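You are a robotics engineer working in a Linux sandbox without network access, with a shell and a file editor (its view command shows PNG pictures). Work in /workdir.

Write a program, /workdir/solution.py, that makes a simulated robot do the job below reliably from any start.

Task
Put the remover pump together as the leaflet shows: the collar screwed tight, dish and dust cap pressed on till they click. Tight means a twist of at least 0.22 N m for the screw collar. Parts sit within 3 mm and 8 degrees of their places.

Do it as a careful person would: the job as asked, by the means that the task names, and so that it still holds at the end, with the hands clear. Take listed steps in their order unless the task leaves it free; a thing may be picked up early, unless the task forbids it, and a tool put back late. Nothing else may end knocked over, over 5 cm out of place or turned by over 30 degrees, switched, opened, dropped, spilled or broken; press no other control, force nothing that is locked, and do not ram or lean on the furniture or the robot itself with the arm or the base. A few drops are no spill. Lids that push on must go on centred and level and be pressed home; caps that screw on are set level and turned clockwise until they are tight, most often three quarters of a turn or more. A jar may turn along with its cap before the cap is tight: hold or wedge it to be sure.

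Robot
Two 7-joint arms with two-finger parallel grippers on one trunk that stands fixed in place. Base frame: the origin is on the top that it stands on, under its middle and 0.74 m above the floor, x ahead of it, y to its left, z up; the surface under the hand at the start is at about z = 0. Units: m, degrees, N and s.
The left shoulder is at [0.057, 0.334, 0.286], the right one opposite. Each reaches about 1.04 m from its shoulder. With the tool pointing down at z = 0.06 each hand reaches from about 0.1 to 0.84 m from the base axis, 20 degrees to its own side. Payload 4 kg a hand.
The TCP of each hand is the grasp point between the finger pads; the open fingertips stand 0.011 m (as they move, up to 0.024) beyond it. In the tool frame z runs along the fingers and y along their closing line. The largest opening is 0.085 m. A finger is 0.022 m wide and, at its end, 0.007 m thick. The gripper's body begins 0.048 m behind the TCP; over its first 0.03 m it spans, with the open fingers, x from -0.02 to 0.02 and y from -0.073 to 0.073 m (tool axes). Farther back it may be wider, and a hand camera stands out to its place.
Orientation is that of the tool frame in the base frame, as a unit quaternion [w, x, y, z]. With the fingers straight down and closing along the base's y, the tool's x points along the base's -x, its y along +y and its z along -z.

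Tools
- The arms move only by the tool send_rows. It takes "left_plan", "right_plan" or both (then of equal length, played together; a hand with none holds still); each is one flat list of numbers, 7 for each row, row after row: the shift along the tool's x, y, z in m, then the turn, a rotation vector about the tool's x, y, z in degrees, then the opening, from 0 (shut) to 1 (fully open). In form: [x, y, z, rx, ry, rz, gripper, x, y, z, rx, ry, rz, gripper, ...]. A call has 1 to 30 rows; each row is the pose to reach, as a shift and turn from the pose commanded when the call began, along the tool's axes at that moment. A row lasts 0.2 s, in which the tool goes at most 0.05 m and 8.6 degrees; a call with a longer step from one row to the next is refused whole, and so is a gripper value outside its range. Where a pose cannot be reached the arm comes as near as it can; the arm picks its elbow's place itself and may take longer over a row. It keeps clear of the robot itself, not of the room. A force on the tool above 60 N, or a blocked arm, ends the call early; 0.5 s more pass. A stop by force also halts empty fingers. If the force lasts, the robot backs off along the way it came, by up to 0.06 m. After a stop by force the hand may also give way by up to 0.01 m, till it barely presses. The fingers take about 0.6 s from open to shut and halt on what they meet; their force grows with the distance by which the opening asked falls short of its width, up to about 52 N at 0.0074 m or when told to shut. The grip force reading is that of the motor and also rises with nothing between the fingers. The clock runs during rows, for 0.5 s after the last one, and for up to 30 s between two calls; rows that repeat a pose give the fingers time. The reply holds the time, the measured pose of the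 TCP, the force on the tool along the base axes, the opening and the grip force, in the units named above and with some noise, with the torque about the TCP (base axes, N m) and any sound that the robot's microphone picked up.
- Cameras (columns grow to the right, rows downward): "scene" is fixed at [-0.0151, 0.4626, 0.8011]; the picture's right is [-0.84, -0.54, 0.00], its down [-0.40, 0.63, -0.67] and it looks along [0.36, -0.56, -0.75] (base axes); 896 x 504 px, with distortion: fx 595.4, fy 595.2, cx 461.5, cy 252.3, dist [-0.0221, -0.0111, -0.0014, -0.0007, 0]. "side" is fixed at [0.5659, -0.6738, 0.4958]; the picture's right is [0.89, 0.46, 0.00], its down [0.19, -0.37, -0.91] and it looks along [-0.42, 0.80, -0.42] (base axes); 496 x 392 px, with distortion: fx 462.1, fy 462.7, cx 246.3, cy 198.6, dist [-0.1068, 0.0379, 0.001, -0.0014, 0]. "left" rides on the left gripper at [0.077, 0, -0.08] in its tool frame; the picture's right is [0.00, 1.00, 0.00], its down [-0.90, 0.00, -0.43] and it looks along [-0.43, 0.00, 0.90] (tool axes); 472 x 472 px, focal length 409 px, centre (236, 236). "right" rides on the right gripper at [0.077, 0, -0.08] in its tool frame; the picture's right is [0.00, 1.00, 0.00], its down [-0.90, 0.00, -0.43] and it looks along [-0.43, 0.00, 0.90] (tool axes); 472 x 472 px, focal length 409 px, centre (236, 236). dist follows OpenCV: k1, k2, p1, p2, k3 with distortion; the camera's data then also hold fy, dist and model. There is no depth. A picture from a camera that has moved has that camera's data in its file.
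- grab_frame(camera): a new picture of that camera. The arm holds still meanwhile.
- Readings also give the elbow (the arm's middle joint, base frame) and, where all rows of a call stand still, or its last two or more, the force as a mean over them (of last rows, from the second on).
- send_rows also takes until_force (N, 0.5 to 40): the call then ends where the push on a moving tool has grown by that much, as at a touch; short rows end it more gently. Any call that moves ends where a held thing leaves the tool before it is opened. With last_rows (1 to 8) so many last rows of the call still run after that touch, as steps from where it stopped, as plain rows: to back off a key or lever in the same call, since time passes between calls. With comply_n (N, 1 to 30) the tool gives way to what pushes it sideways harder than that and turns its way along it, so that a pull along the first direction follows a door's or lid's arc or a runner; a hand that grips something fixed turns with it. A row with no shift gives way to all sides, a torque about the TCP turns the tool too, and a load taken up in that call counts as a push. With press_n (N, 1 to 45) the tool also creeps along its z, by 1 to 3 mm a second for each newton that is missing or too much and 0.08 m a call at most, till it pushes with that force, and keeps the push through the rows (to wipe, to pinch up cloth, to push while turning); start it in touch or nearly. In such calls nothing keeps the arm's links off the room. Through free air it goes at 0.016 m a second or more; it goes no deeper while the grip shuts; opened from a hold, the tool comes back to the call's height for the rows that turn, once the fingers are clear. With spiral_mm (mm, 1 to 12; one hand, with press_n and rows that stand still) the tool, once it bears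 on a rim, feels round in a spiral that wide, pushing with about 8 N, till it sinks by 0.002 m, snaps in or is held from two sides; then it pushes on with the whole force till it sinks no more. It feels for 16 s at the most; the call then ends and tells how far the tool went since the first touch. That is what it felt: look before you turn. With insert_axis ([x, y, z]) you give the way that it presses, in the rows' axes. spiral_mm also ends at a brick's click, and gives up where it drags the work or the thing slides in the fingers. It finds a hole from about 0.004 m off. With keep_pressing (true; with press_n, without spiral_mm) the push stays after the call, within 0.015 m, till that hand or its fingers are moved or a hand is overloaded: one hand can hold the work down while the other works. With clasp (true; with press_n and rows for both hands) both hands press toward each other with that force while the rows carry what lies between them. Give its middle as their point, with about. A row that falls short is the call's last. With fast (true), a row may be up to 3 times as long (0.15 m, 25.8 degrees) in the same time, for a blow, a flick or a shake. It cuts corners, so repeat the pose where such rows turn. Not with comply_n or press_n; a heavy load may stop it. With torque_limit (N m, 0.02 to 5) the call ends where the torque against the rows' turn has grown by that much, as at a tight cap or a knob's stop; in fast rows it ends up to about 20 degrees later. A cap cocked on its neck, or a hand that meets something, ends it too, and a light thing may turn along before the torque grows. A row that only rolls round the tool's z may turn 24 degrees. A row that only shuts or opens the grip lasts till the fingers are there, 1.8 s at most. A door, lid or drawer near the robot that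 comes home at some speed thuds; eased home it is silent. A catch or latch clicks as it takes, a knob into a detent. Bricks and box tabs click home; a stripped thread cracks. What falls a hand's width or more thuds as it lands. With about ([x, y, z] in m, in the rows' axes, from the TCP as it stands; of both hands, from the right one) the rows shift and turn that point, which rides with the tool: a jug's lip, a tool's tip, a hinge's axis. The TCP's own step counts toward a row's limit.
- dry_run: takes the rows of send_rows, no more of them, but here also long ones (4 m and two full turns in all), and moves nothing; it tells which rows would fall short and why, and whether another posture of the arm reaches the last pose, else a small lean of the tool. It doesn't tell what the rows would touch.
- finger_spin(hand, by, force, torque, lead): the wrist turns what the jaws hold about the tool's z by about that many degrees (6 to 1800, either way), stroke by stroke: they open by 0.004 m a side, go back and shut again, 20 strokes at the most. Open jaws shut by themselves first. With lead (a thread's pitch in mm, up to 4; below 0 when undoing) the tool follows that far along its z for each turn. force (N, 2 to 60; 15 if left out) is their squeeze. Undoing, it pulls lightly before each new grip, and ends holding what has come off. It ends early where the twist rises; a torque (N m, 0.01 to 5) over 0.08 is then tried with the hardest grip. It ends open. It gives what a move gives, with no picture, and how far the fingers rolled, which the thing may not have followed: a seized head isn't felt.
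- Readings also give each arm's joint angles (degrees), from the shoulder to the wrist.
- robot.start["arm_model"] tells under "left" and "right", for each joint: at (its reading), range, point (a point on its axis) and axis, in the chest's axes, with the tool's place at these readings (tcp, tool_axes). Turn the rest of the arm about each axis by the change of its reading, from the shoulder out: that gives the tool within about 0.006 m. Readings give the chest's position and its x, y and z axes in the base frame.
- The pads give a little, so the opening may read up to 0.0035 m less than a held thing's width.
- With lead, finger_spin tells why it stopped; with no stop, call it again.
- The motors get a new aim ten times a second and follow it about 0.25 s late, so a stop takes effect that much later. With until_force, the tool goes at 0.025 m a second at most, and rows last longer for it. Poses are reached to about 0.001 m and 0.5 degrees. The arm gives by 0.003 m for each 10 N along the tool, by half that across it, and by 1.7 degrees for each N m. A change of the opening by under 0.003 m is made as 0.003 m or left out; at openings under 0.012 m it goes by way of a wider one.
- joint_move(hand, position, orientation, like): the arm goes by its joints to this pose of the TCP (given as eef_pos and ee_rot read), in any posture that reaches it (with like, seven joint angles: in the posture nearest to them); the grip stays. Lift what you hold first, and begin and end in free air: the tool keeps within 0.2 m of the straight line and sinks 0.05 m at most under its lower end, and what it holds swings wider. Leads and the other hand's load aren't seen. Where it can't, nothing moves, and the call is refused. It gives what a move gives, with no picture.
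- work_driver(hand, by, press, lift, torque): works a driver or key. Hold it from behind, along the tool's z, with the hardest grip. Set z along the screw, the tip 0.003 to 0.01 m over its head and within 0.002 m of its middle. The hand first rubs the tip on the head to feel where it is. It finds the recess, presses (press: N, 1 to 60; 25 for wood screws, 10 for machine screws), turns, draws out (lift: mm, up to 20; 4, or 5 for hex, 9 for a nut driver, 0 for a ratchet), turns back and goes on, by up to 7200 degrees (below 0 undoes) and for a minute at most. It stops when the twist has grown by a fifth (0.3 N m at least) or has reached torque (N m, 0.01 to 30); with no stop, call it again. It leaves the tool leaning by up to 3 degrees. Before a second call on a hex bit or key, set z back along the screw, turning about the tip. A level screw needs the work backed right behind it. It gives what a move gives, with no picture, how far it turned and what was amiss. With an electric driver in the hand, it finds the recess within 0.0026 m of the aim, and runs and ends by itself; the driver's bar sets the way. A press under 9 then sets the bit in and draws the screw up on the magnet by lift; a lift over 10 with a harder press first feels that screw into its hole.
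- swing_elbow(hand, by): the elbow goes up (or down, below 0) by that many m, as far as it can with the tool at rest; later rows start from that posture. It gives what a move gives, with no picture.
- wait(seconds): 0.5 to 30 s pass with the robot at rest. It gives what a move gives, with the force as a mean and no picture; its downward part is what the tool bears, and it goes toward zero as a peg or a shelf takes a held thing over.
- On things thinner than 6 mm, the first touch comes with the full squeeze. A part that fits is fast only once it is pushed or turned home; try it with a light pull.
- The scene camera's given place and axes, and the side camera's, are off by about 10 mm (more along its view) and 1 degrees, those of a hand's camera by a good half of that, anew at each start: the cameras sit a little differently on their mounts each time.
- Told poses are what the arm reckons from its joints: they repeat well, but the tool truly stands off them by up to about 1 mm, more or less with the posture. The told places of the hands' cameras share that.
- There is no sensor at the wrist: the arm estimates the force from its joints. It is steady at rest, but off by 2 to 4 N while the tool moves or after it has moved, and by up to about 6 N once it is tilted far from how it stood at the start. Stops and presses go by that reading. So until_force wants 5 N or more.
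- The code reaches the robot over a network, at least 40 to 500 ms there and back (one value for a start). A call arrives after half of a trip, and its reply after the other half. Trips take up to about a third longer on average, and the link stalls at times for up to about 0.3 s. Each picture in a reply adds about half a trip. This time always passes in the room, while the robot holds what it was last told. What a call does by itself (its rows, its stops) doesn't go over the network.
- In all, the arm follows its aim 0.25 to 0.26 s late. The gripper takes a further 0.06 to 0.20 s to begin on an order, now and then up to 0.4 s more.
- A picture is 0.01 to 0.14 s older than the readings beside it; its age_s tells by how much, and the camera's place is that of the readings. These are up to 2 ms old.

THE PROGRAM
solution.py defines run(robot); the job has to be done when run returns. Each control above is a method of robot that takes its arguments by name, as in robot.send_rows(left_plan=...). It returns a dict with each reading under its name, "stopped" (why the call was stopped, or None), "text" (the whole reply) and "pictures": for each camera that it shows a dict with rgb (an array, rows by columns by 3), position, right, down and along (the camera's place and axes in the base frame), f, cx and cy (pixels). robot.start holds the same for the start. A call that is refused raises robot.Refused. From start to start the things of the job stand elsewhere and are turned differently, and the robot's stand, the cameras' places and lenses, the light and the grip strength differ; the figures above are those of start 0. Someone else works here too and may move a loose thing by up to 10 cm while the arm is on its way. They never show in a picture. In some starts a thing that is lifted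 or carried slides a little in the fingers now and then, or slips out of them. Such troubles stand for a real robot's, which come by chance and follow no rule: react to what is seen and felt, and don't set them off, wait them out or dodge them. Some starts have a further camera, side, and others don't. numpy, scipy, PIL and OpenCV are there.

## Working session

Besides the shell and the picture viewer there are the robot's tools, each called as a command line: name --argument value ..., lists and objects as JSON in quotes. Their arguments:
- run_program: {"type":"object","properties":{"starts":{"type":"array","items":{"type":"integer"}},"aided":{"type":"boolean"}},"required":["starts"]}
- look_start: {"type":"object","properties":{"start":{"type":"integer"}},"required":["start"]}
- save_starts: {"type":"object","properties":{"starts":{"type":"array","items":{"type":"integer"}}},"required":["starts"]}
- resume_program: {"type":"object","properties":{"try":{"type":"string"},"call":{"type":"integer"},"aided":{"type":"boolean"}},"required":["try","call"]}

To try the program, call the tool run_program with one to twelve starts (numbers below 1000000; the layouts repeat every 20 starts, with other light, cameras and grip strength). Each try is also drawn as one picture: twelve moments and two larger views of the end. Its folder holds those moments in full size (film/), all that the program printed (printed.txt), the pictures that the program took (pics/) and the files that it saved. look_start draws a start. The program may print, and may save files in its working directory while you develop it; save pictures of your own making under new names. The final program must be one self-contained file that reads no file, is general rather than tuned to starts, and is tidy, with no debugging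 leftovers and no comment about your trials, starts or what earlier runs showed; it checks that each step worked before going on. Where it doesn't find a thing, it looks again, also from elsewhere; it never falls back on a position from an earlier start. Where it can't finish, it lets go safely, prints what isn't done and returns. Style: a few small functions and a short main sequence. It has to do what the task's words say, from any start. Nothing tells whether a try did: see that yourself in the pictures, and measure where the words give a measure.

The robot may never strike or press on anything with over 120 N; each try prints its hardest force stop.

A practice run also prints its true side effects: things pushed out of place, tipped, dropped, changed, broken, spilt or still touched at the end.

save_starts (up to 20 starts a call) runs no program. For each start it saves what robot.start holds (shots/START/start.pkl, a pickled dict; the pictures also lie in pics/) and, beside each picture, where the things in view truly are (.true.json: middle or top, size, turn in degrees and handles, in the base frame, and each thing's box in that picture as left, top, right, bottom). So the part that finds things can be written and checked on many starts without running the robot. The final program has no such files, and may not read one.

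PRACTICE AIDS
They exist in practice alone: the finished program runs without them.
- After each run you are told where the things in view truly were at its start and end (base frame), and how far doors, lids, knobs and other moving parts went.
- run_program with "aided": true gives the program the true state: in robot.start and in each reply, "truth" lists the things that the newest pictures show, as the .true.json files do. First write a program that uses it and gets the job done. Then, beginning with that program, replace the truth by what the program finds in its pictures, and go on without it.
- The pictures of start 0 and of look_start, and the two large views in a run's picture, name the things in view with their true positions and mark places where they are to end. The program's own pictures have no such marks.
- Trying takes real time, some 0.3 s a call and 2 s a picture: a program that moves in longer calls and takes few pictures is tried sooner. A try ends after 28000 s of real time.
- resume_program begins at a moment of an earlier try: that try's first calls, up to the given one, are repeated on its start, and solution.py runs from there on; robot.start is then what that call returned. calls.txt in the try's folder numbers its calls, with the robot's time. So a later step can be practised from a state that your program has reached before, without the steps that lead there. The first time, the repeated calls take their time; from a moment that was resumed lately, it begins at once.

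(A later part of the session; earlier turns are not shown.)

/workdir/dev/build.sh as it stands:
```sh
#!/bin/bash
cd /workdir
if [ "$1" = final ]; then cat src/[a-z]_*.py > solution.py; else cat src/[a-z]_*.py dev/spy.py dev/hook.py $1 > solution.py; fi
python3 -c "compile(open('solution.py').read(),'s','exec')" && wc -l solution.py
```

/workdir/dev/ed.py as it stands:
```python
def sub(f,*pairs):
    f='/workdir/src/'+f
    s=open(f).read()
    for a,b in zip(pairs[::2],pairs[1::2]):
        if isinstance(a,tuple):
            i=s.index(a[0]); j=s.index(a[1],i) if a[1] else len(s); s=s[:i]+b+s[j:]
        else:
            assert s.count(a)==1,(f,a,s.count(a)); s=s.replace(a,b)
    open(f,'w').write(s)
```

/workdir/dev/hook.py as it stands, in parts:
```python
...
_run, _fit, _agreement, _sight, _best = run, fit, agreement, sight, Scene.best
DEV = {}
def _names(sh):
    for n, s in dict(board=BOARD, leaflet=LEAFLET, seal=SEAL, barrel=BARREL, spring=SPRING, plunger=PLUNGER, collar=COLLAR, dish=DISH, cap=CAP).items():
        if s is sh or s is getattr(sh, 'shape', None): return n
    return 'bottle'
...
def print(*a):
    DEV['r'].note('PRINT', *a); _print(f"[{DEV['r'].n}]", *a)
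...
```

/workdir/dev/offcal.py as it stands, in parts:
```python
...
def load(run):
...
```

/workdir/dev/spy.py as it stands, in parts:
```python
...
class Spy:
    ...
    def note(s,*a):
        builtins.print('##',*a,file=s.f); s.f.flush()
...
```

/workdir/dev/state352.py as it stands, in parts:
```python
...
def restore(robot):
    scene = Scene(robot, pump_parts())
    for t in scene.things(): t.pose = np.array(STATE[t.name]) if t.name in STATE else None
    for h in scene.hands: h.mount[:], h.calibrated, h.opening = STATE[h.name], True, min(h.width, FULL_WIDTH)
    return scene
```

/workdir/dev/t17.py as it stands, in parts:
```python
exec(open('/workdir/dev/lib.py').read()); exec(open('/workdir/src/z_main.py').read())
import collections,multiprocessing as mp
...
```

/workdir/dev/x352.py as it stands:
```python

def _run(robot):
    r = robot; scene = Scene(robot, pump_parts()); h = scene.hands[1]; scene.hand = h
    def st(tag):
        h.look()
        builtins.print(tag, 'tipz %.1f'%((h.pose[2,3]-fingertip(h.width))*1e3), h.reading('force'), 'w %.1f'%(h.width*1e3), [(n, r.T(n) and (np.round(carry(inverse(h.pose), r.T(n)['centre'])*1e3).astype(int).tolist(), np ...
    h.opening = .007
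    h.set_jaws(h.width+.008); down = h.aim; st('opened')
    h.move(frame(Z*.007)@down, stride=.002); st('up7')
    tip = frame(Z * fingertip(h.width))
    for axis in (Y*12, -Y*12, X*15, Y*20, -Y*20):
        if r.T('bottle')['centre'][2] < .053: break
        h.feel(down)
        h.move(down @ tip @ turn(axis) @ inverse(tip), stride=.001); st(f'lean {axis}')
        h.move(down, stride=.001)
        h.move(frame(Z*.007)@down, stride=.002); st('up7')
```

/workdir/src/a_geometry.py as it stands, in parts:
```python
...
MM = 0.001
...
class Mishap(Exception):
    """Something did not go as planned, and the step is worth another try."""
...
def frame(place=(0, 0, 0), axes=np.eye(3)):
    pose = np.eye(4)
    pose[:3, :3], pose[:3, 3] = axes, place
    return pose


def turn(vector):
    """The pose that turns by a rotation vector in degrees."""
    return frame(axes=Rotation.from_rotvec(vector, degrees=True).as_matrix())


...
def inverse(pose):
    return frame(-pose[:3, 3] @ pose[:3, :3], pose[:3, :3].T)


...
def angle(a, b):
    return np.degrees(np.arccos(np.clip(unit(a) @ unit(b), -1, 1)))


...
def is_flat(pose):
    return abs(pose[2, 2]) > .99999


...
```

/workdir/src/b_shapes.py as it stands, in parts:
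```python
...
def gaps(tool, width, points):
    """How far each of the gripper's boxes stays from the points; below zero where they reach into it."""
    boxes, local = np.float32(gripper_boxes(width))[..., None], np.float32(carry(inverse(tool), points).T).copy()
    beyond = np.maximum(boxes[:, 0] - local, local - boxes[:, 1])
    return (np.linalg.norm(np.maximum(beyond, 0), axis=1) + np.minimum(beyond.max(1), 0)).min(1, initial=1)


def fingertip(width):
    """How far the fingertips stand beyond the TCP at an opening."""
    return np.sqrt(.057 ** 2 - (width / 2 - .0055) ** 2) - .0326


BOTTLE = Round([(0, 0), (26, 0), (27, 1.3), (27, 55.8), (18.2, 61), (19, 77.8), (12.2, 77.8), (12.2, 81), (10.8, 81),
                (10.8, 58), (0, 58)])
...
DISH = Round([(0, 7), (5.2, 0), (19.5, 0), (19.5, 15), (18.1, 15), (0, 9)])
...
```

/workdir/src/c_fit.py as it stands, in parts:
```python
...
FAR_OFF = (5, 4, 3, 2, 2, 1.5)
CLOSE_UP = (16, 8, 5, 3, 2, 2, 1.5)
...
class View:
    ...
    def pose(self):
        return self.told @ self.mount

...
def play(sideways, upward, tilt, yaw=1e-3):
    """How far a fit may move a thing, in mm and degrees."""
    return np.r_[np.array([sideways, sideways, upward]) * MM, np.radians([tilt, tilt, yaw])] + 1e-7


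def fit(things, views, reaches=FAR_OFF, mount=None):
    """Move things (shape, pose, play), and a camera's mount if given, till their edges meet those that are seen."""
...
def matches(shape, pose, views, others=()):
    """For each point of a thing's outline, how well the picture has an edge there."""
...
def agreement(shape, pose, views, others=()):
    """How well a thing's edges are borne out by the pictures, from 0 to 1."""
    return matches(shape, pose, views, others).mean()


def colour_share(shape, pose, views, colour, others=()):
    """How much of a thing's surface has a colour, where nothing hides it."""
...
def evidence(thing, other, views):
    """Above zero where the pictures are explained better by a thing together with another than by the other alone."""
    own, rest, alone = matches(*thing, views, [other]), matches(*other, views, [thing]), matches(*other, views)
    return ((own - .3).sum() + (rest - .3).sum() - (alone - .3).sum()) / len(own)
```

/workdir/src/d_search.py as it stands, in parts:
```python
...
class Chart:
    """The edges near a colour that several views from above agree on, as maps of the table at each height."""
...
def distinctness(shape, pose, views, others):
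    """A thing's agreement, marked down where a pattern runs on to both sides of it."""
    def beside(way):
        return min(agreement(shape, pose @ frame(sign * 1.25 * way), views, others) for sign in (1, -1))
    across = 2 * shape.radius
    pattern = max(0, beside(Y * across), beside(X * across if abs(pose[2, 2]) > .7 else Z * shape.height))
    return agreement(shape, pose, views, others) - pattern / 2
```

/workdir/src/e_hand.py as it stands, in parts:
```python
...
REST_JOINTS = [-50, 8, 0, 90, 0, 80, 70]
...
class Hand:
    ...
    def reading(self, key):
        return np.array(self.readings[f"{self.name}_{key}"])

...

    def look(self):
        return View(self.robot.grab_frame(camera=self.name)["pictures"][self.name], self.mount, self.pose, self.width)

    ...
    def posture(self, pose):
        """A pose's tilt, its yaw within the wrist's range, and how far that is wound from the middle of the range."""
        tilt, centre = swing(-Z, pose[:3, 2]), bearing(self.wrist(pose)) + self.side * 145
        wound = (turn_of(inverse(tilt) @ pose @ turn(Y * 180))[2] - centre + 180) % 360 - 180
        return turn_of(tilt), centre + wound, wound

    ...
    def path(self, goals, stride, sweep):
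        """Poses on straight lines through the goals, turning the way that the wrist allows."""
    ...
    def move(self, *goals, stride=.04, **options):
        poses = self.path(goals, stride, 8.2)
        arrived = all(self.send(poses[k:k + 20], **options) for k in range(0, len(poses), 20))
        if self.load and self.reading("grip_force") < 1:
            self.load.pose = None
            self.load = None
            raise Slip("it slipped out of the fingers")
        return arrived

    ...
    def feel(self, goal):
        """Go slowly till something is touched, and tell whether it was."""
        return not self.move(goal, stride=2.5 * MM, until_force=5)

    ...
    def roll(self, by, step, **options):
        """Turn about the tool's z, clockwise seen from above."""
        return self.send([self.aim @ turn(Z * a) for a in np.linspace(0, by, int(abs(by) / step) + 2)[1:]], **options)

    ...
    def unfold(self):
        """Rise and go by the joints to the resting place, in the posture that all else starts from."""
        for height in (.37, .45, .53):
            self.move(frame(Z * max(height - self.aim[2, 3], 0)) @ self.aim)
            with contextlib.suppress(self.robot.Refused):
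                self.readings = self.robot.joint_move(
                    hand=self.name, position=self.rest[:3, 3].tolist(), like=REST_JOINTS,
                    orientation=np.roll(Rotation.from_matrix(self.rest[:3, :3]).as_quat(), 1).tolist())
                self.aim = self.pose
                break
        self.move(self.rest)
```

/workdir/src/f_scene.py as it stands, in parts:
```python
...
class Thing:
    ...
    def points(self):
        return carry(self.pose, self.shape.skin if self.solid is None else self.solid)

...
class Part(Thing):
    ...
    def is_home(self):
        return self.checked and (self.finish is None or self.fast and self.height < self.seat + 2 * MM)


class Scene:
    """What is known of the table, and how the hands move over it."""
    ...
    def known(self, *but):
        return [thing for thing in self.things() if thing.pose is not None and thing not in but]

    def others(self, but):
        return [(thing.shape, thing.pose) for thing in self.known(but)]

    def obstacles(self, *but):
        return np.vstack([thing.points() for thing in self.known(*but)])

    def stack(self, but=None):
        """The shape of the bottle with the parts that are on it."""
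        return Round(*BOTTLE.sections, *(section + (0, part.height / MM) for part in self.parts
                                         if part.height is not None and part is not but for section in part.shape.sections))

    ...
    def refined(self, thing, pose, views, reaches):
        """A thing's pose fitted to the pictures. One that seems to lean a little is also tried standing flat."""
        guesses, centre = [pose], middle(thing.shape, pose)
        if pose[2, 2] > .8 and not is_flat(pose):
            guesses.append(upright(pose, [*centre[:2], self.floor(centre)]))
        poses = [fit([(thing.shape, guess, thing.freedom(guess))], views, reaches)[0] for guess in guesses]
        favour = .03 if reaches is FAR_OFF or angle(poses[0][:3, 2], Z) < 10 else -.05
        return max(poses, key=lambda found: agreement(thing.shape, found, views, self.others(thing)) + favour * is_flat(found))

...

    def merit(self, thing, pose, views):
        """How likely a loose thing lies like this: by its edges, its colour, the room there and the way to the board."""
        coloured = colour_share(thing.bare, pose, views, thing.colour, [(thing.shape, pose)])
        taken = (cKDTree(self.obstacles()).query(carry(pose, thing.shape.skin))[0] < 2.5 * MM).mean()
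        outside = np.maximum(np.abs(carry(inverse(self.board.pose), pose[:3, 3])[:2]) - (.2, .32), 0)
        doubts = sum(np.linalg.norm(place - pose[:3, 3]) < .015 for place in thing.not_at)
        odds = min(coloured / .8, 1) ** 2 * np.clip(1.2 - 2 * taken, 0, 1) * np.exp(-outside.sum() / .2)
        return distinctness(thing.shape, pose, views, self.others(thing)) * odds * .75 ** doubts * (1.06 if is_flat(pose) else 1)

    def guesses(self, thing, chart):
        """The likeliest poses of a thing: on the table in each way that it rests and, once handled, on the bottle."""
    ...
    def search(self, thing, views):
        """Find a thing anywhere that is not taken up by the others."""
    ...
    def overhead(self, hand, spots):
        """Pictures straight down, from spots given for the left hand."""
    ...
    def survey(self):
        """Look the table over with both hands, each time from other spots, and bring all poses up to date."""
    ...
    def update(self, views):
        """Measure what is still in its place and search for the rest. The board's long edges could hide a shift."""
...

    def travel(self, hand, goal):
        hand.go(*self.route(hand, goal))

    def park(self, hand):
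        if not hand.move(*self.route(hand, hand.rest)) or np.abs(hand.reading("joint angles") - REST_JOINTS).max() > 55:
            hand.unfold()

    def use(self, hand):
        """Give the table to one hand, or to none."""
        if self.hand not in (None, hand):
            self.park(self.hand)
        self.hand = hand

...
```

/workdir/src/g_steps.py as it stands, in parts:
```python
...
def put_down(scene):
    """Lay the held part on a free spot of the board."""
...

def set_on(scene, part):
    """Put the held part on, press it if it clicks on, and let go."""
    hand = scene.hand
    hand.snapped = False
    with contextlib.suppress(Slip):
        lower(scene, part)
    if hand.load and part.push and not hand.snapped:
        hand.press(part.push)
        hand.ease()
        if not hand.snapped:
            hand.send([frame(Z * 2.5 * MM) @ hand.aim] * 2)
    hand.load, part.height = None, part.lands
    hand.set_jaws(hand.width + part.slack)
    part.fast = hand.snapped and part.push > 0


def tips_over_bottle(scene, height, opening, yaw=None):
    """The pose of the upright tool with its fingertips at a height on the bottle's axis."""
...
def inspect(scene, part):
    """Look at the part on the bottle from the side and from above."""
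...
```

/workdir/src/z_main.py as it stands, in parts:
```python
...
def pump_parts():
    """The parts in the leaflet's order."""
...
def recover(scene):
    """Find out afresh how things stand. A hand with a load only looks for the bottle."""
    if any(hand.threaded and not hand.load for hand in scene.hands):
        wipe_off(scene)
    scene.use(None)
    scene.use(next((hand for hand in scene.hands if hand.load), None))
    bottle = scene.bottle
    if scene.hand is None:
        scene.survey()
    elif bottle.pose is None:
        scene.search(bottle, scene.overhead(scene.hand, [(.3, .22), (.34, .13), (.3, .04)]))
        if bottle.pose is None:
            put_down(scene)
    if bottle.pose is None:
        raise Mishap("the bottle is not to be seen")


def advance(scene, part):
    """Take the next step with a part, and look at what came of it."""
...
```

```bash
cd /workdir && cat > dev/x351.py <<'EOF'

def _run(robot):
    r = robot; scene = Scene(robot, pump_parts())
    builtins.print([l for l in r.start['text'].split('\n') if not l.startswith(('chest','right')) and 'moment' not in l and 'allow' not in l])
    for k in range(3):
        o = r.wait(seconds=.5); builtins.print(o['time'], o['left_grip_width'], o['left_grip_force'])
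    r.grab_frame(camera='left')
EOF
dev/build.sh dev/x351.py; for f in $(grep -l "PRINT.*slipped" runs/0[2-4]*/trace.txt); do echo $f; grep -B2 -A2 "PRINT.*slipped" $f | sed -E 's/F=.*M=\[[^]]*\]//; s/q=.*//' | cut -c1-120; done 2>/dev/null | head -70
```

```text
1457 solution.py
runs/023_start3/trace.txt
40 r t=104.7 p=[353.2 82.6 124.5]  w=9.6/29.6   
41 r t=106.3 p=[353.7 83.7 119.3]  w=7.2/0.0 {'until_force': 5} ['stopped in row 4 (right hand): the held thing left the
## PRINT seal: a part slipped out of the fingers
42 l t=108.5 p=[299.7 620.4 339.8]  w=85.2/0.1   
43 r t=113.9 p=[301.7 -581.8 330.0]  w=7.2/0.1   
runs/027_start61/trace.txt
101 r t=216.3 p=[285.5 126.1 48.9]  w=13.3/17.4   
102 r t=217.8 p=[286.2 89.6 175.1]  w=8.8/0.1  ['heard: thud' 'stopped in row 5 (right hand): the held thing left the to
## PRINT Trouble with the spring: it slipped out of the fingers
103 r t=223.2 p=[297.6 -500.9 313.2]  w=8.8/0.1   
104 r t=224.8 p=[299.0 -620.2 339.7]  w=8.8/0.0   
runs/027_start82/trace.txt
## best line_up 24 right cost 0.0 strain 0.0 span 0.47 [0.0, 0.0, 0.0, -183.0, -86.0] gaps [99, 99, 99, 99, 83, 83, 82, 
38 r t=98.3 p=[356.7 -0.4 125.5]  w=6.5/0.0  ['stopped in row 8 (right hand): the held thing left the tool; the commande
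## PRINT Trouble with the seal: it slipped out of the fingers
39 r t=102.6 p=[300.0 -620.6 339.9]  w=6.5/0.0   
40 l t=106.4 p=[270.1 320.7 264.7]  w=85.3/0.1   
runs/033_start210/trace.txt
## best line_up 24 right cost 0.0 strain 0.0 span 0.39 [0.0, -0.0, 0.0, -169.0, -74.0] gaps [77, 87, 96, 99, 82, 83, 81,
38 r t=104.8 p=[285.2 -48.1 160.2]  w=6.8/0.1  ['heard: thud' 'stopped in row 7 (right hand): the held thing left the to
## PRINT Trouble with the seal: it slipped out of the fingers
39 r t=108.5 p=[299.5 -620.5 340.1]  w=6.8/0.1   
40 l t=112.4 p=[270.8 320.6 264.6]  w=85.2/0.1   
runs/033_start213/trace.txt
## best hand_over 40 left cost 1.9 strain 0.2 span 0.37 [-40.0, -0.0, 0.0, 90.0, -32.0] gaps [92, 99, 99, 99, 82, 84, 78
73 l t=151.8 p=[323.6 26.5 183.9]  w=0.0/40.5  ['heard: thud' 'stopped in row 7 (left hand): the held thing left the too
## PRINT Trouble with the barrel: it slipped out of the fingers
74 l t=156.1 p=[300.4 620.4 339.7]  w=0.0/39.8   
75 l t=159.1 p=[270.0 319.2 265.7]  w=0.0/39.9   
runs/033_start215/trace.txt
## best line_up 24 right cost 0.0 strain 0.0 span 0.52 [0.0, 0.0, 0.0, -180.0, -87.0] gaps [83, 98, 99, 99, 84, 84, 83, 
38 r t=92.7 p=[283.4 150.8 144.3]  w=6.0/0.0  ['stopped in row 3 (right hand): the held thing left the tool; the command
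## PRINT Trouble with the seal: it slipped out of the fingers
39 r t=97.3 p=[297.8 -582.8 331.9]  w=6.0/0.1   
40 r t=98.0 p=[300.4 -619.4 339.9]  w=6.0/0.0   
runs/035_start26/trace.txt
205 r t=442.7 p=[377.2 139.6 159.8]  w=59.5/0.1  ['heard: thud thud' 'hardest press of base trunk or arm so far: 54 N' '
206 r t=443.4 p=[375.7 137.8 160.3]  w=59.5/0.1  ['hardest press of base trunk or arm so far: 54 N' 'stops so far: 4'] 
## PRINT LAY FAILED collar 180 it slipped out of the fingers
207 r t=448.2 p=[303.6 -583.0 331.1]  w=59.5/0.1  ['hardest press of base trunk or arm so far: 54 N' 'stops so far: 4'] 
208 r t=448.9 p=[299.9 -619.7 340.6]  w=59.5/0.1  ['hardest press of base trunk or arm so far: 54 N' 'stops so far: 4'] 
runs/036_start11/trace.txt
292 r t=682.8 p=[274.3 9.4 249.4]  w=29.2/0.1  ['heard: thud' 'stopped in row 8 (right hand): the held thing left the to
293 l t=684.7 p=[300.0 621.2 340.2]  w=84.8/0.1   
## PRINT trouble dish 180 it slipped out of the fingers
294 r t=689.6 p=[299.9 -619.1 340.2]  w=29.2/0.0   
295 l t=692.9 p=[310.0 419.6 264.7]  w=84.8/0.1   
runs/049_start337/trace.txt
## best line_up 24 right cost 0.0 strain 0.0 span 0.39 [-0.0, 0.0, 0.0, -172.0, -82.0] gaps [74, 85, 96, 99, 81, 82, 80,
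41 r t=120.8 p=[250.3 -27.0 160.7]  w=6.0/0.1  ['heard: thud' 'stopped in row 7 (right hand): the held thing left the to
## PRINT Trouble with the seal: it slipped out of the fingers
42 dry_run every row is in reach
## best go_over_free_spot 680 right cost 6.1 strain 0.1 span 0.51 [0.0, 0.0, 0.0, -135.0, -65.0] gaps [41, 40, 42, 45, 1
```

resume_program --try "051_start351" --call 270

```text
start 351: the program ran to its end; ended at 493 s after 4 calls; force stops 0; side effects: rp dish is still touched; picture: runs/056_start351/film.png
truly, at the start (base frame, m): neck seal middle [0.233, 0.181, 0.02], turned -88.0 degrees; pump barrel middle [0.398, 0.291, 0.011], turned -15.0 degrees; coil spring middle [0.297, 0.16, 0.024], turned -119.0 degrees; pump plunger middle [0.344, 0.319, 0.026], turned -100.0 degrees; screw collar middle [0.382, -0.023, 0.021], turned 134.0 degrees; pump dish middle [0.234, 0.027, 0.018], turned 82.0 degrees; dust cap middle [0.292, -0.112, 0.03], turned -119.0 degrees; pump bottle middle [0.316, 0.093, 0.051], turned -88.0 degrees; remover pump leaflet middle [0.546, 0.101, 0.133], turned -88.0 degrees; small work board middle [0.276, 0.092, 0.037], turned -88.0 degrees; ribbon reel middle [0.581, -0.218, 0.015], turned 2.0 degrees; wrapping paper pack middle [0.552, 0.531, 0.016], turned -85.0 degrees
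truly, at the end (base frame, m): neck seal middle [0.321, 0.093, 0.09], turned -90.0 degrees; pump barrel middle [0.319, 0.093, 0.06], turned 40.0 degrees; coil spring middle [0.32, 0.093, 0.08], turned -120.0 degrees; pump plunger middle [0.319, 0.093, 0.11], turned -107.0 degrees; screw collar middle [0.32, 0.093, 0.092], turned 118.0 degrees; pump dish middle [0.234, 0.026, 0.029], turned 82.0 degrees; dust cap middle [0.292, -0.112, 0.03], turned -119.0 degrees; small work board middle [0.277, 0.092, 0.037], turned -88.0 degrees; pump bottle middle [0.32, 0.093, 0.051], turned -97.0 degrees; hand towel middle [0.29, -0.802, 0.15], its own corners [[0.171, -1.023, 0.142], [0.18, -1.022, 0.148], [0.184, -1.025, 0.154], [0.176, -1.006, 0.16]], 26% lying open; remover pump leaflet middle [0.546, 0.101, 0.133], turned -88.0 degrees; ribbon reel middle [0.581, -0.218, 0.015], turned 2.0 degrees
['time: 489.5', 'left_eef_pos: [0.2346, 0.028, 0.05]', 'left_ee_rot: [0.001, -0.704, 0.71, 0.001]', 'left_force: [0.5, 0.2, -2.8]', 'left_grip_width: 0.0389', 'left_grip_force: 0.6', 'left_joint angles: [98.2, 41.9, 55.7, 125.5, -54.8, 42.3, 86.1]', 'left_elbow: [0.0272, 0.047, 0.5959]']
490.6 0.0389 39.3
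491.8 0.0389 39.3
492.9 0.0389 38.5
```

```bash
cd /workdir && cat > dev/x351.py <<'EOF'

def _run(robot):
    r = robot; scene = Scene(robot, pump_parts()); h = scene.hands[0]; h.opening = .031
    def jm(pose, like):
        try:
            h.readings = r.joint_move(hand='left', position=pose[:3,3].tolist(), like=like, orientation=np.roll(Rotation.from_matrix(pose[:3, :3]).as_quat(), 1).tolist())
            h.aim = h.pose; builtins.print('ok', like, pose[2,3], h.reading('joint angles'), h.readings['time']); return True
        except r.Refused as e: builtins.print('refused', like, pose[2,3], str(e)[:300])
    up = lambda z: frame(Z*z) @ h.rest
    if jm(h.rest, REST_JOINTS): return
    if jm(up(.1), REST_JOINTS): return
    for like in ([50,8,100,90,0,80,70],[0,8,50,90,0,80,70],REST_JOINTS): jm(h.rest, like)
EOF
dev/build.sh dev/x351.py; python3 - <<'EOF'
import re,glob
for f in sorted(glob.glob('/workdir/runs/0[3-4]*/trace.txt')):
    L=[l for l in open(f) if re.match(r'\d+ [lr] t',l)]
    for i,l in enumerate(L):
        p=[float(x) for x in re.search(r'p=\[(.*?)\]',l)[1].split()]
        if p[2]>440 and abs(p[1])>590 and i+1<len(L): print(f[14:26],l.split()[:2],int(p[2]),l[l.index('q='):].strip(),'->',L[i+1][L[i+1].index('q='):].strip(), len(L)-i)
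EOF
```

```text
1462 solution.py
033_start217 ['194', 'l'] 450 q=[73 -21 97 71 21 104 49] -> q=[100 -14 139 50 10 117 64] 182
033_start217 ['195', 'l'] 529 q=[100 -14 139 50 10 117 64] -> q=[94 -10 141 91 6 80 66] 181
035_start32/ ['293', 'l'] 450 q=[-25 9 31 71 175 -100 -104] -> q=[-48 9 2 90 0 80 70] 20
036_start224 ['278', 'l'] 450 q=[74 -24 92 71 25 105 45] -> q=[103 -14 141 50 10 117 64] 107
036_start224 ['279', 'l'] 529 q=[103 -14 141 50 10 117 64] -> q=[94 -10 141 91 6 80 66] 106
046_start315 ['174', 'l'] 449 q=[-94 40 -107 68 44 117 25] -> q=[-52 9 -1 90 0 80 70] 197
```

resume_program --try "051_start351" --call 272

```text
start 351: the program ran to its end; ended at 498 s after 5 calls; force stops 0; side effects: rp dish is still touched; picture: runs/057_start351/film.png
truly, at the start (base frame, m): neck seal middle [0.233, 0.181, 0.02], turned -88.0 degrees; pump barrel middle [0.398, 0.291, 0.011], turned -15.0 degrees; coil spring middle [0.297, 0.16, 0.024], turned -119.0 degrees; pump plunger middle [0.344, 0.319, 0.026], turned -100.0 degrees; screw collar middle [0.382, -0.023, 0.021], turned 134.0 degrees; pump dish middle [0.234, 0.027, 0.018], turned 82.0 degrees; dust cap middle [0.292, -0.112, 0.03], turned -119.0 degrees; pump bottle middle [0.316, 0.093, 0.051], turned -88.0 degrees; remover pump leaflet middle [0.546, 0.101, 0.133], turned -88.0 degrees; small work board middle [0.276, 0.092, 0.037], turned -88.0 degrees; ribbon reel middle [0.581, -0.218, 0.015], turned 2.0 degrees; wrapping paper pack middle [0.552, 0.531, 0.016], turned -85.0 degrees
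truly, at the end (base frame, m): pump plunger middle [0.319, 0.093, 0.11], turned -107.0 degrees; screw collar middle [0.32, 0.093, 0.092], turned 118.0 degrees; pump dish middle [0.301, 0.62, 0.32], turned 149.0 degrees; dust cap middle [0.292, -0.112, 0.03], turned -119.0 degrees; hand towel middle [0.29, -0.802, 0.15], its own corners [[0.171, -1.023, 0.142], [0.18, -1.022, 0.148], [0.184, -1.025, 0.154], [0.176, -1.006, 0.16]], 26% lying open; purple shorts middle [0.243, 0.64, 0.038], its own corners (two of the hem, then the upper outer ends) [[0.233, 0.594, 0.005], [0.364, 0.608, 0.005], [0.358, 0.712, 0.01], [0.21, 0.733, 0.006]], the middle of its top edge [0.318, 0.663, 0.005], 18% lying open; washing tub middle [0.263, 0.647, 0.043], turned 2.0 degrees; wrapping paper pack middle [0.552, 0.531, 0.016], turned -85.0 degrees
refused [-50, 8, 0, 90, 0, 80, 70] 0.34 it found no way there; nothing moved
refused [-50, 8, 0, 90, 0, 80, 70] 0.44000000000000006 it found no way there; nothing moved
ok [50, 8, 100, 90, 0, 80, 70] 0.34 [ 75.9 -15.4 114.5  91.9  14.1  81.8  57.3] 497.6
refused [0, 8, 50, 90, 0, 80, 70] 0.34 it found no way there; nothing moved
refused [-50, 8, 0, 90, 0, 80, 70] 0.34 it found no way there; nothing moved
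```

```bash
cd /workdir && python3 - <<'EOF'
import re,glob
for f in sorted(glob.glob('/workdir/runs/0[3-4]*/trace.txt')):
    L=[l for l in open(f) if re.match(r'\d+ [lr] t',l)]
    for i,l in enumerate(L):
        p=[float(x) for x in re.search(r'p=\[(.*?)\]',l)[1].split()]; q=[int(x) for x in re.search(r'q=\[(.*?)\]',l)[1].split()]
        if 360<p[2]<380 and abs(p[1])>590 and i+1<len(L) and q[0]>20: print(f[14:26],l.split()[:2],re.search(r'w=\S+',l)[0],q,'->',L[i+1][L[i+1].index('q='):].strip(), len(L)-i)
EOF
grep -E "^(18[5-9]|19[0-2]|25[0-6]) " runs/033_start217/trace.txt | sed -E 's/F=.*M=\[[^]]*\]//' | cut -c1-140
```

```text
031_start110 ['115', 'l'] w=50.4/0.1 [69, -27, 89, 87, 27, 92, 41] -> q=[-47 8 3 90 0 80 71] 117
031_start110 ['215', 'l'] w=61.5/0.1 [98, -9, 147, 86, 5, 86, 68] -> q=[-49 9 1 90 0 80 70] 38
031_start113 ['99', 'r'] w=49.9/0.0 [70, -22, 97, 87, 22, 90, 47] -> q=[-47 8 3 90 0 80 71] 141
031_start86/ ['97', 'l'] w=50.5/0.1 [69, -27, 89, 87, 27, 92, 41] -> q=[-49 8 1 90 0 80 70] 161
031_start86/ ['134', 'l'] w=49.8/0.0 [69, -22, 95, 87, 23, 90, 46] -> q=[-48 9 2 90 0 80 71] 136
031_start97/ ['92', 'l'] w=50.3/0.0 [72, -36, 79, 86, 36, 98, 30] -> q=[-46 8 4 90 0 80 71] 160
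031_start97/ ['131', 'l'] w=50.3/0.0 [70, -29, 87, 86, 29, 94, 38] -> q=[-46 9 5 90 0 80 71] 133
031_start97/ ['313', 'l'] w=59.5/0.1 [70, -32, 83, 87, 32, 95, 35] -> q=[-48 9 2 90 0 80 71] 3
033_start210 ['159', 'r'] w=50.0/0.1 [69, -25, 91, 87, 25, 91, 43] -> q=[-48 8 2 90 0 80 71] 133
033_start211 ['117', 'r'] w=49.5/0.1 [69, -25, 92, 87, 25, 91, 43] -> q=[-48 8 1 90 0 80 71] 124
033_start211 ['276', 'l'] w=59.1/0.1 [69, -27, 89, 87, 27, 92, 41] -> q=[-47 9 3 90 0 80 71] 3
033_start212 ['118', 'l'] w=50.8/0.0 [70, -29, 86, 87, 30, 94, 38] -> q=[-48 8 2 90 0 80 71] 117
033_start212 ['246', 'l'] w=50.8/0.1 [71, -17, 105, 87, 16, 87, 54] -> q=[-47 8 3 90 0 80 71] 19
033_start214 ['94', 'r'] w=49.9/0.0 [70, -34, 80, 87, 34, 96, 33] -> q=[-48 9 2 90 0 80 70] 146
033_start214 ['283', 'l'] w=50.4/0.1 [70, -32, 83, 87, 32, 96, 35] -> q=[-49 9 1 90 0 80 71] 3
033_start217 ['95', 'l'] w=50.3/0.1 [71, -35, 79, 87, 35, 98, 31] -> q=[-50 9 0 90 0 80 70] 260
033_start217 ['142', 'l'] w=50.3/0.1 [70, -30, 86, 87, 30, 94, 37] -> q=[-47 8 3 90 0 80 71] 224
033_start217 ['193', 'l'] w=8.2/38.2 [69, -22, 96, 87, 22, 90, 47] -> q=[73 -21 97 71 21 104 49] 183
033_start217 ['229', 'l'] w=23.5/0.0 [75, -43, 72, 86, 42, 104, 23] -> q=[-47 9 3 90 0 80 71] 151
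033_start217 ['367', 'l'] w=62.6/0.1 [74, -42, 73, 86, 41, 103, 24] -> q=[-47 9 3 90 0 80 71] 56
033_start218 ['253', 'l'] w=59.2/0.2 [76, -13, 116, 87, 12, 86, 59] -> q=[-49 9 2 90 0 80 71] 3
033_start219 ['138', 'r'] w=49.6/0.0 [72, -18, 104, 86, 18, 88, 52] -> q=[-48 9 2 90 0 80 71] 104
033_start219 ['269', 'l'] w=59.5/0.1 [73, -15, 109, 87, 15, 87, 56] -> q=[-49 9 1 90 0 80 70] 3
033_start253 ['96', 'r'] w=50.0/0.1 [70, -22, 97, 87, 22, 90, 47] -> q=[-47 9 3 90 0 80 71] 138
034_start0/t ['58', 'l'] w=62.5/0.0 [70, -20, 100, 87, 19, 88, 50] -> q=[-49 8 1 90 0 80 71] 168
034_start0/t ['233', 'l'] w=61.4/0.1 [74, -41, 74, 87, 40, 102, 25] -> q=[-48 8 3 90 0 80 71] 49
034_start11/ ['114', 'r'] w=62.0/0.0 [71, -37, 77, 87, 36, 99, 29] -> q=[-48 9 2 90 0 80 70] 89
034_start11/ ['196', 'l'] w=53.2/0.0 [70, -27, 89, 87, 27, 92, 40] -> q=[-48 8 2 90 0 80 71] 34
034_start3/t ['159', 'l'] w=53.2/0.1 [68, -24, 94, 87, 23, 90, 45] -> q=[-48 9 2 90 0 80 71] 104
034_start3/t ['240', 'l'] w=61.2/0.1 [70, -20, 99, 87, 20, 89, 49] -> q=[-47 9 4 90 0 80 71] 50
034_start3/t ['295', 'l'] w=61.2/0.0 [70, -19, 102, 86, 18, 88, 52] -> q=[-46 8 5 90 0 80 71] 12
034_start7/t ['159', 'r'] w=62.8/0.0 [75, -44, 70, 87, 43, 105, 22] -> q=[-48 9 2 90 0 80 70] 86
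034_start7/t ['238', 'l'] w=53.2/0.1 [68, -29, 85, 87, 29, 93, 38] -> q=[-48 9 2 90 0 80 70] 33
035_start11/ ['238', 'r'] w=62.4/0.0 [70, -31, 85, 87, 31, 95, 37] -> q=[-48 9 1 90 0 80 70] 87
035_start11/ ['286', 'l'] w=52.8/0.0 [70, -27, 90, 86, 27, 93, 42] -> q=[-47 8 3 90 0 80 71] 53
035_start32/ ['151', 'l'] w=62.4/0.1 [69, -25, 93, 86, 25, 91, 44] -> q=[-48 9 2 90 0 80 70] 119
035_start7/t ['150', 'r'] w=62.8/0.2 [70, -32, 83, 87, 32, 95, 35] -> q=[-46 9 5 90 0 80 71] 124
035_start7/t ['251', 'l'] w=54.0/0.0 [69, -27, 88, 87, 28, 93, 40] -> q=[-48 9 2 90 0 80 71] 53
036_start11/ ['266', 'l'] w=52.8/0.0 [69, -24, 93, 86, 24, 91, 44] -> q=[-46 9 5 90 0 80 71] 61
036_start224 ['277', 'l'] w=38.9/37.2 [69, -26, 91, 87, 26, 91, 43] -> q=[74 -24 92 71 25 105 45] 108
036_start224 ['294', 'l'] w=53.7/0.0 [87, -10, 131, 86, 7, 85, 64] -> q=[-48 9 2 90 0 80 71] 95
036_start26/ ['251', 'l'] w=61.5/0.1 [74, -42, 72, 87, 41, 103, 24] -> q=[-47 9 4 90 0 80 71] 50
043_start317 ['97', 'r'] w=46.5/0.1 [71, -34, 80, 87, 34, 97, 32] -> q=[-47 8 3 90 0 80 71] 70
044_start312 ['43', 'r'] w=17.8/0.0 [71, -34, 81, 87, 34, 97, 33] -> q=[-50 9 0 90 0 80 71] 102
044_start317 ['368', 'r'] w=18.5/0.0 [70, -23, 96, 87, 23, 90, 46] -> q=[-50 9 0 90 0 80 70] 172
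046_start316 ['164', 'r'] w=17.9/0.1 [69, -25, 92, 87, 25, 91, 43] -> q=[-49 8 1 90 0 80 70] 217
046_start316 ['341', 'r'] w=18.5/0.0 [69, -19, 101, 87, 19, 88, 51] -> q=[-49 9 1 90 0 80 71] 87
047_start311 ['124', 'r'] w=18.1/0.1 [70, -31, 84, 87, 31, 95, 36] -> q=[-47 8 3 90 0 80 71] 259
047_start316 ['211', 'r'] w=17.9/0.1 [70, -20, 100, 87, 19, 88, 50] -> q=[-46 8 4 90 0 80 71] 117
047_start317 ['175', 'r'] w=17.5/0.1 [69, -27, 89, 87, 27, 92, 42] -> q=[-47 9 4 90 0 80 71] 204
049_start330 ['125', 'l'] w=50.4/0.0 [70, -20, 99, 87, 20, 89, 49] -> q=[-47 9 3 90 0 80 71] 135
049_start330 ['237', 'l'] w=62.9/0.2 [86, -10, 131, 86, 8, 86, 64] -> q=[-46 8 5 90 0 80 71] 46
049_start332 ['122', 'l'] w=49.7/0.0 [71, -31, 85, 86, 31, 95, 37] -> q=[-49 9 1 90 0 80 70] 140
049_start332 ['272', 'l'] w=49.7/0.0 [71, -17, 105, 87, 17, 87, 53] -> q=[-49 8 1 90 0 80 70] 25
049_start333 ['171', 'r'] w=49.9/0.0 [70, -21, 98, 87, 21, 89, 49] -> q=[-49 9 1 90 0 80 70] 132
049_start334 ['100', 'r'] w=49.9/0.0 [72, -39, 75, 87, 38, 101, 27] -> q=[-49 9 0 90 0 80 70] 132
049_start335 ['144', 'r'] w=49.9/0.0 [69, -25, 91, 87, 26, 91, 42] -> q=[-48 8 1 90 0 80 70] 103
049_start338 ['284', 'l'] w=60.1/0.1 [70, -18, 103, 87, 17, 88, 53] -> q=[-48 8 2 90 0 80 71] 3
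049_start339 ['139', 'r'] w=49.5/0.2 [70, -21, 99, 87, 21, 89, 48] -> q=[-50 9 0 90 0 80 70] 127
049_start339 ['299', 'l'] w=50.1/0.2 [72, -16, 107, 87, 15, 87, 55] -> q=[-49 8 1 90 0 80 70] 3
185 l t=353.7 p=[259.8 -28.4 146.7]  w=8.2/39.2   q=[69 24 12 107 -7 47 -53]
186 l t=355.4 p=[260.3 -29.4 142.1]  w=8.2/38.9 {'until_force': 5} ["stopped in row 5 (left hand): the force on the tool changed by as much 
187 l t=356.3 p=[259.7 -26.5 146.6]  w=8.2/39.2   q=[69 24 12 108 -6 47 -53]
188 l t=357.9 p=[259.9 -27.4 142.3]  w=8.2/39.5 {'until_force': 5} ["stopped in row 5 (left hand): the force on the tool changed by as much 
189 l t=358.8 p=[258.6 -28.8 146.8]  w=8.2/38.9   q=[69 24 11 107 -6 47 -53]
190 l t=360.3 p=[259.5 -29.2 142.3]  w=8.2/38.9 {'until_force': 5} ["stopped in row 4 (left hand): the force on the tool changed by as much 
191 l t=361.2 p=[259.3 -28.4 158.6]  w=8.2/39.4   q=[69 23 12 107 -6 49 -54]
192 l t=365.8 p=[297.9 620.9 339.0]  w=8.2/39.0   q=[69 -23 97 92 23 84 46]
250 picture left 
251 l t=473.4 p=[188.2 -121.9 99.3]  w=20.1/0.0 {'until_force': 9}  q=[-75 -46 -125 97 -43 59 -17]
252 picture left 
253 l t=476.5 p=[188.3 -121.6 54.2]  w=20.1/0.1 {'until_force': 9}  q=[-78 -49 -129 99 -46 53 -15]
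254 l t=478.2 p=[188.3 -121.4 53.9]  w=8.2/40.8   q=[-78 -49 -130 99 -46 53 -15]
255 l t=484.0 p=[281.4 508.4 313.7]  w=8.2/40.7   q=[-94 53 -123 106 44 104 -10]
256 l t=485.4 p=[299.5 620.7 339.6]  w=8.2/40.5   q=[-98 49 -108 88 48 105 17]
```

```bash
cd /workdir && cat > dev/t18.py <<'EOF'
import sys; sys.path.insert(0,'/workdir/dev')
from offcal import *
scene,view,g=load('051_start351')
for p in scene.parts[:5]: p.height,p.checked,p.fast=p.seat,True,True
scene.bottle.shape=scene.stack(); scene.bottle.pose=frame([.320,.093,.010]); dish=scene.parts[5]; dish.handled=True
vs=[(n,view(n)) for n in g if n>275]; vs=[(n,v) for n,v in vs if v.pose[2,3]>.36 and v.pose[2,2]<-.995]
for k in range(0,int(sys.argv[1])*6,6):
    views=[v for n,v in vs[k:k+6]]; dish.pose=None; scene.update(views); b=scene.bottle
    print(vs[k][0],'bottle',np.round(b.pose[:3,3]*1e3),'dish',*(('none',) if dish.pose is None else (np.round(dish.pose[:3,3]*1e3),'tilt %.0f merit %.2f agr %.2f ev %.2f n %d'%(angle(dish.pose[:3,2],Z),distinctness(DISH,dish.pose,views,scene.others(dish)),agreement(DISH,dish.pose,views,scene.others(dish)),evidence((DISH,dish.pose),(b.shape,b.pose),views),len(matches(DISH,dish.pose,views,scene.others(dish)))))))
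    if dish.pose is not None: dish.not_at.append(dish.pose[:3,3])
EOF
python3 dev/t18.py 10
```

```text
278 bottle [319.  93.  10.] dish [340. 301.  10.] tilt 0 merit 0.22 agr 0.24 ev -0.06 n 299
304 bottle [319.  94.  10.] dish [317.  99. 140.] tilt 177 merit 0.72 agr 0.72 ev -0.24 n 121
328 bottle [319.  93.  10.] dish [316.  89. 129.] tilt 13 merit 0.46 agr 0.48 ev -0.31 n 258
349 bottle [319.  94.  10.] dish [311.  74. 129.] tilt 13 merit 0.28 agr 0.30 ev -0.30 n 450
368 bottle [320.  94.  10.] dish [ 354. -119.   10.] tilt 0 merit 0.22 agr 0.23 ev -0.07 n 580
391 bottle [320.  94.  10.] dish [316.  99. 140.] tilt 178 merit 0.72 agr 0.72 ev -0.26 n 121
419 bottle [312.  95.  10.] dish [309.  90. 129.] tilt 16 merit 0.46 agr 0.47 ev -0.29 n 261
437 bottle [312.  96.  10.] dish [305. 270.  10.] tilt 0 merit 0.34 agr 0.34 ev 0.04 n 307
458 bottle [312.  96.  10.] dish [340. 301.  10.] tilt 0 merit 0.22 agr 0.24 ev -0.06 n 297
481 bottle [312.  96.  10.] dish [310. 101. 125.] tilt 2 merit 0.76 agr 0.76 ev -0.08 n 152
```

```bash
cd /workdir && python3 - <<'EOF'
exec(open('/workdir/dev/ed.py').read())
sub('e_hand.py',
"""        if self.load and self.reading("grip_force") < 1:
""",
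"""        if self.load and self.is_empty():
""",
"""    def look(self):
""",
'''    def is_empty(self):
        """Whether the jaws have closed as far as they were told to. The force alone may dip with the load still there."""
        return self.width < self.opening + 1.5 * MM and self.reading("grip_force") < 2

    def look(self):
''',
"""        for height in (.37, .45, .53):
""",
"""        for height in (.37,) if self.load else (.37, .45, .53):
""")
sub('f_scene.py',
"""        return np.vstack([thing.points() for thing in self.known(*but)])
""",
"""        return np.vstack([np.zeros((0, 3)), *(thing.points() for thing in self.known(*but))])
""",
"""    def travel(self, hand, goal):
""",
"""    def travel(self, hand, goal):
        if gaps(goal, hand.opening, self.obstacles()).min() < -MM:
            raise Mishap("there is no room for the hand")
""",
"""        coloured = colour_share(thing.bare""",
"""        if pose[2, 3] > .07 and self.is_mirage(thing, pose, views):
            return 0
        coloured = colour_share(thing.bare""",
"""    def merit(self, thing, pose, views):
""",
'''    def is_mirage(self, thing, pose, views):
        """Whether the bottle alone explains the edges that are taken for a thing."""
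        return evidence((thing.shape, pose), (self.bottle.shape, self.bottle.pose), views) < thing.sure - .3

    def merit(self, thing, pose, views):
''')
sub('g_steps.py',
'''def set_on(scene, part):
''',
'''def unthread(scene, ring):
    """Draw the finger out of the ring on the bottle. Where either comes along, set it down and rock the finger free."""
    hand, base = scene.hand, scene.bottle.pose
    things = [(BOTTLE, base, play(4, .5, 2)), (ring.shape, base @ frame(Z * ring.lands), play(4, 1, 3))]
    down, tip = hand.aim, frame(Z * fingertip(hand.width))
    for lean in (12, -12, 16, -16):
        before = hand.look()
        hand.move(frame(Z * 7 * MM) @ down, stride=2 * MM)
        after = hand.look()
        rise = after.pose @ inverse(before.pose)
        if all(agreement(shape, rise @ pose, [after]) < agreement(shape, pose, [after]) + .1
               for (shape, _, _), pose in zip(things, fit(things, [before], CLOSE_UP))):
            return
        hand.feel(down)
        hand.move(down @ tip @ turn(Y * lean) @ inverse(tip), down, stride=MM)


def set_on(scene, part):
''',
"""    part.fast = hand.snapped and part.push > 0
""",
"""    part.fast = hand.snapped and part.push > 0
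    if hand.threaded:
        unthread(scene, part)
""")
sub('z_main.py',
("""    scene.use(None)
    scene.use(next(""","""    if bottle.pose is None:
        raise Mishap("the bottle is not to be seen")"""),
"""    scene.use(next((hand for hand in scene.hands if hand.load), None))
    bottle = scene.bottle
    if scene.hand is None:
        scene.survey()
    elif bottle.pose is None:
        scene.search(bottle, scene.overhead(scene.hand, [(.3, .22), (.34, .13), (.3, .04)]))
        if bottle.pose is None:
            put_down(scene)
    elif not scene.hand.missed:
        scene.park(scene.hand)
""",
'''    """Find out afresh how things stand. A hand with a load only looks for the bottle."""
''',
'''    """Find out afresh how things stand. A hand with a load only looks for the bottle, or takes up a new posture."""
''')
EOF
cat > dev/t19.py <<'EOF'
import sys; sys.path.insert(0,'/workdir/dev')
from offcal import *
run,top=sys.argv[1],int(sys.argv[2])
scene,view,g=load(run)
vs=[(n,view(n)) for n in g[10:]]; vs=[(n,v) for n,v in vs if v.pose[2,3]>.36 and v.pose[2,2]<-.995][-6:]
views=[v for n,v in vs]; part=scene.parts[top]; b=scene.bottle
for p in scene.parts[:top]: p.height,p.checked,p.fast=p.seat,True,True
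b.shape=scene.stack(); part.handled=True; part.pose=None
scene.update(views)
true=fit([(part.shape,b.pose@frame(Z*part.seat),play(2,2,3))],views)[0]
print(run,part.name,len(views),'found',None if part.pose is None else np.round((part.pose-true)[:3,3]*1e3),'true: agr %.2f ev %.2f merit %.2f'%(agreement(part.shape,true,views,scene.others(part)),evidence((part.shape,true),(b.shape,b.pose),views),(setattr(part,'pose',None),scene.merit(part,true,views))[1]))
# phantoms: all later parts supposed to be on the bottle
part.height=part.seat; b.shape=scene.stack()
if top<6:
    nx=scene.parts[top+1]; nx.handled=True; nx.pose=None
    for pose in scene.guesses(nx,Chart(views,nx.colour)):
        if np.hypot(*(pose-b.pose)[:2,3])<.025:
            pose=scene.refined(nx,pose,views,FAR_OFF); print('   phantom',nx.name,np.round((pose-b.pose)[:3,3]*1e3),'agr %.2f ev %.2f merit %.2f'%(agreement(nx.shape,pose,views,scene.others(nx)),evidence((nx.shape,pose),(b.shape,b.pose),views),scene.merit(nx,pose,views)))
EOF
for a in "051_start353 0" "050_start343 1" "050_start349 4" "051_start358 4" "051_start354 5" "048_start329 5"; do OMP_NUM_THREADS=1 python3 dev/t19.py $a & done; wait; grep -l "Trouble with the \(plunger\|collar\): \(it is not\|the fingers\|it l\|it sl\)" runs/0[2-5]*/printed.txt
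```

```text
051_start354 dish 6 found [-2.  5.  3.] true: agr 0.39 ev 0.22 merit 0.39
   phantom cap [-7.  8. 90.] agr 0.41 ev -0.07 merit 0.00
   phantom cap [-2.  8. -0.] agr 0.39 ev 0.06 merit 0.33
050_start343 barrel 6 found [-21.  -7.   1.] true: agr 0.76 ev 0.37 merit 0.38
   phantom spring [-1. -0. 83.] agr 0.28 ev -0.05 merit 0.03
   phantom spring [ 3. -2. 85.] agr 0.36 ev 0.03 merit 0.01
048_start329 dish 6 found [-4.  3.  1.] true: agr 0.42 ev 0.08 merit 0.42
   phantom cap [ 3. 22. 24.] agr 0.22 ev -0.08 merit 0.18
   phantom cap [-9.  7. -0.] agr 0.42 ev 0.10 merit 0.42
   phantom cap [-16.  16.  96.] agr 0.41 ev -0.33 merit 0.00
051_start353 seal 6 found [2. 0. 5.] true: agr 0.84 ev 0.48 merit 0.17
   phantom barrel [-0.  1.  6.] agr 0.67 ev -0.36 merit 0.39
   phantom barrel [-17.   3.   6.] agr 0.72 ev -0.07 merit 0.31
runs/025_start48/printed.txt
runs/025_start57/printed.txt
runs/037_start311/printed.txtTraceback (most recent call last):
  File "/workdir/dev/t19.py", line 10, in <module>
    true=fit([(part.shape,b.pose@frame(Z*part.seat),play(2,2,3))],views)[0]
                          ~~~~~~^~~~~~~~~~~~~~~~~~~
ValueError: matmul: Input operand 0 does not have enough dimensions (has 0, gufunc core with signature (n?,k),(k,m?)->(n?,m?) requires 1)
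Traceback (most recent call last):
  File "/workdir/dev/t19.py", line 10, in <module>
    true=fit([(part.shape,b.pose@frame(Z*part.seat),play(2,2,3))],views)[0]
                          ~~~~~~^~~~~~~~~~~~~~~~~~~
ValueError: matmul: Input operand 0 does not have enough dimensions (has 0, gufunc core with signature (n?,k),(k,m?)->(n?,m?) requires 1)
```

```bash
cd /workdir && python3 - <<'EOF'
exec(open('/workdir/dev/ed.py').read())
sub('f_scene.py',
"""        if pose[2, 3] > .07 and self.is_mirage(thing, pose, views):
""",
"""        if self.bottle in self.known(thing) and self.is_mirage(thing, pose, views):
""",
'''        """Whether the bottle alone explains the edges that are taken for a thing."""
        return evidence((thing.shape, pose), (self.bottle.shape, self.bottle.pose), views) < thing.sure - .3
''',
'''        """Whether the bottle alone explains the edges that are taken for a thing on top of it."""
        on_top = np.hypot(*(pose - self.bottle.pose)[:2, 3]) < .035
        return on_top and evidence((thing.shape, pose), (self.bottle.shape, self.bottle.pose), views) < thing.sure - .3
''',
'''One that seems to lean a little is also tried standing flat."""''',
'''One that seems to lean a little on the floor is also tried standing flat."""''',
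"""        if pose[2, 2] > .8 and not is_flat(pose):
""",
"""        if pose[2, 2] > .8 and pose[2, 3] < .04 and not is_flat(pose):
""")
EOF
cat > dev/t20.py <<'EOF'
import sys; sys.path.insert(0,'/workdir/dev')
from offcal import *
run,top=sys.argv[1],int(sys.argv[2])
scene,view,g=load(run)
vs=[(n,view(n)) for n in g[10:]]; vs=[(n,v) for n,v in vs if v.pose[2,3]>.36 and v.pose[2,2]<-.995][-6:]
views=[v for n,v in vs]; part=scene.parts[top]; b=scene.bottle
for p in scene.parts[:top]: p.height,p.checked,p.fast=p.seat,True,True
part.pose=None; old=b.pose; b.pose=None
for with_top in (0,1):
    if with_top: part.height=part.seat
    b.shape=scene.stack()
    for pose in scene.guesses(b,Chart(views,plain)):
        pose=scene.refined(b,pose,views,FAR_OFF); print(run,with_top,np.round((pose-old)[:3,3]*1e3),'agr %.2f col %.2f merit %.2f'%(agreement(b.shape,pose,views),colour_share(b.bare,pose,views,b.colour,[(b.shape,pose)]),scene.merit(b,pose,views)))
EOF
for a in "050_start349 4" "051_start358 4"; do OMP_NUM_THREADS=1 python3 dev/t20.py $a & done; wait
```

```text
050_start349 0 [ -63. -279.  -10.] agr 0.25 col 0.00 merit 0.00
050_start349 0 [13. 10. -0.] agr 0.29 col 0.36 merit 0.06
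050_start349 0 [-19. 142.  -0.] agr 0.14 col 0.00 merit 0.00
050_start349 1 [ 7.  6. -0.] agr 0.73 col 0.55 merit 0.36
050_start349 1 [ -58. -276.  -10.] agr 0.12 col 0.00 merit 0.00
050_start349 1 [ -73. -278.  -10.] agr 0.16 col 0.00 merit 0.00
051_start358 0 [13.  1.  0.] agr 0.34 col 0.46 merit 0.12
051_start358 0 [-59. -96.   0.] agr 0.18 col 0.00 merit 0.00
051_start358 0 [-5. -1.  0.] agr 0.23 col 0.34 merit 0.04
051_start358 1 [5. 2. 0.] agr 0.64 col 0.59 merit 0.36
051_start358 1 [-60. -93.   0.] agr 0.09 col 0.00 merit 0.00
051_start358 1 [ -27. -202.    0.] agr 0.07 col 0.00 merit 0.00
```

```bash
cd /workdir && python3 - <<'EOF'
exec(open('/workdir/dev/ed.py').read())
sub('f_scene.py',
"""        coloured = colour_share(thing.bare, pose, views, thing.colour, [(thing.shape, pose)])
""",
"""        enough = .5 if thing is self.bottle else .8
        coloured = colour_share(thing.bare, pose, views, thing.colour, [(thing.shape, pose)]) / enough
""",
"min(coloured / .8, 1)","min(coloured, 1)")
EOF
cat >> dev/hook.py <<'EOF'
_travel = Scene.travel
def travel(self, hand, goal):
    g = gaps(goal, hand.opening, self.obstacles()).min()
    if g < .02: DEV['r'].note('travel', sys._getframe(1).f_code.co_name, 'gap %.1f' % (g * 1e3))
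    _travel(self, hand, goal)
Scene.travel = travel
def agreement(shape, pose, views, others=()):
    a = _agreement(shape, pose, views, others)
    if sys._getframe(2).f_code.co_name == 'unthread': DEV['r'].note('unthread', _names(shape), 'z %.1f agr %.2f' % (pose[2, 3] * 1e3, a))
    return a
EOF
cat dev/state352.py > dev/x352.py; cat >> dev/x352.py <<'EOF'
def _run(robot):
    global lower
    scene = restore(robot); h = scene.hand = scene.hands[1]; seal = scene.parts[0]
    h.opening, h.threaded, h.load, seal.handled = .007, True, seal, True
    keep, lower = lower, lambda *a: None
    set_on(scene, seal); lower = keep
    inspect(scene, seal)
    advance(scene, seal)
    print('seal home', seal.is_home(), seal.height)
EOF
dev/build.sh dev/x352.py
```

```text
1512 solution.py
```

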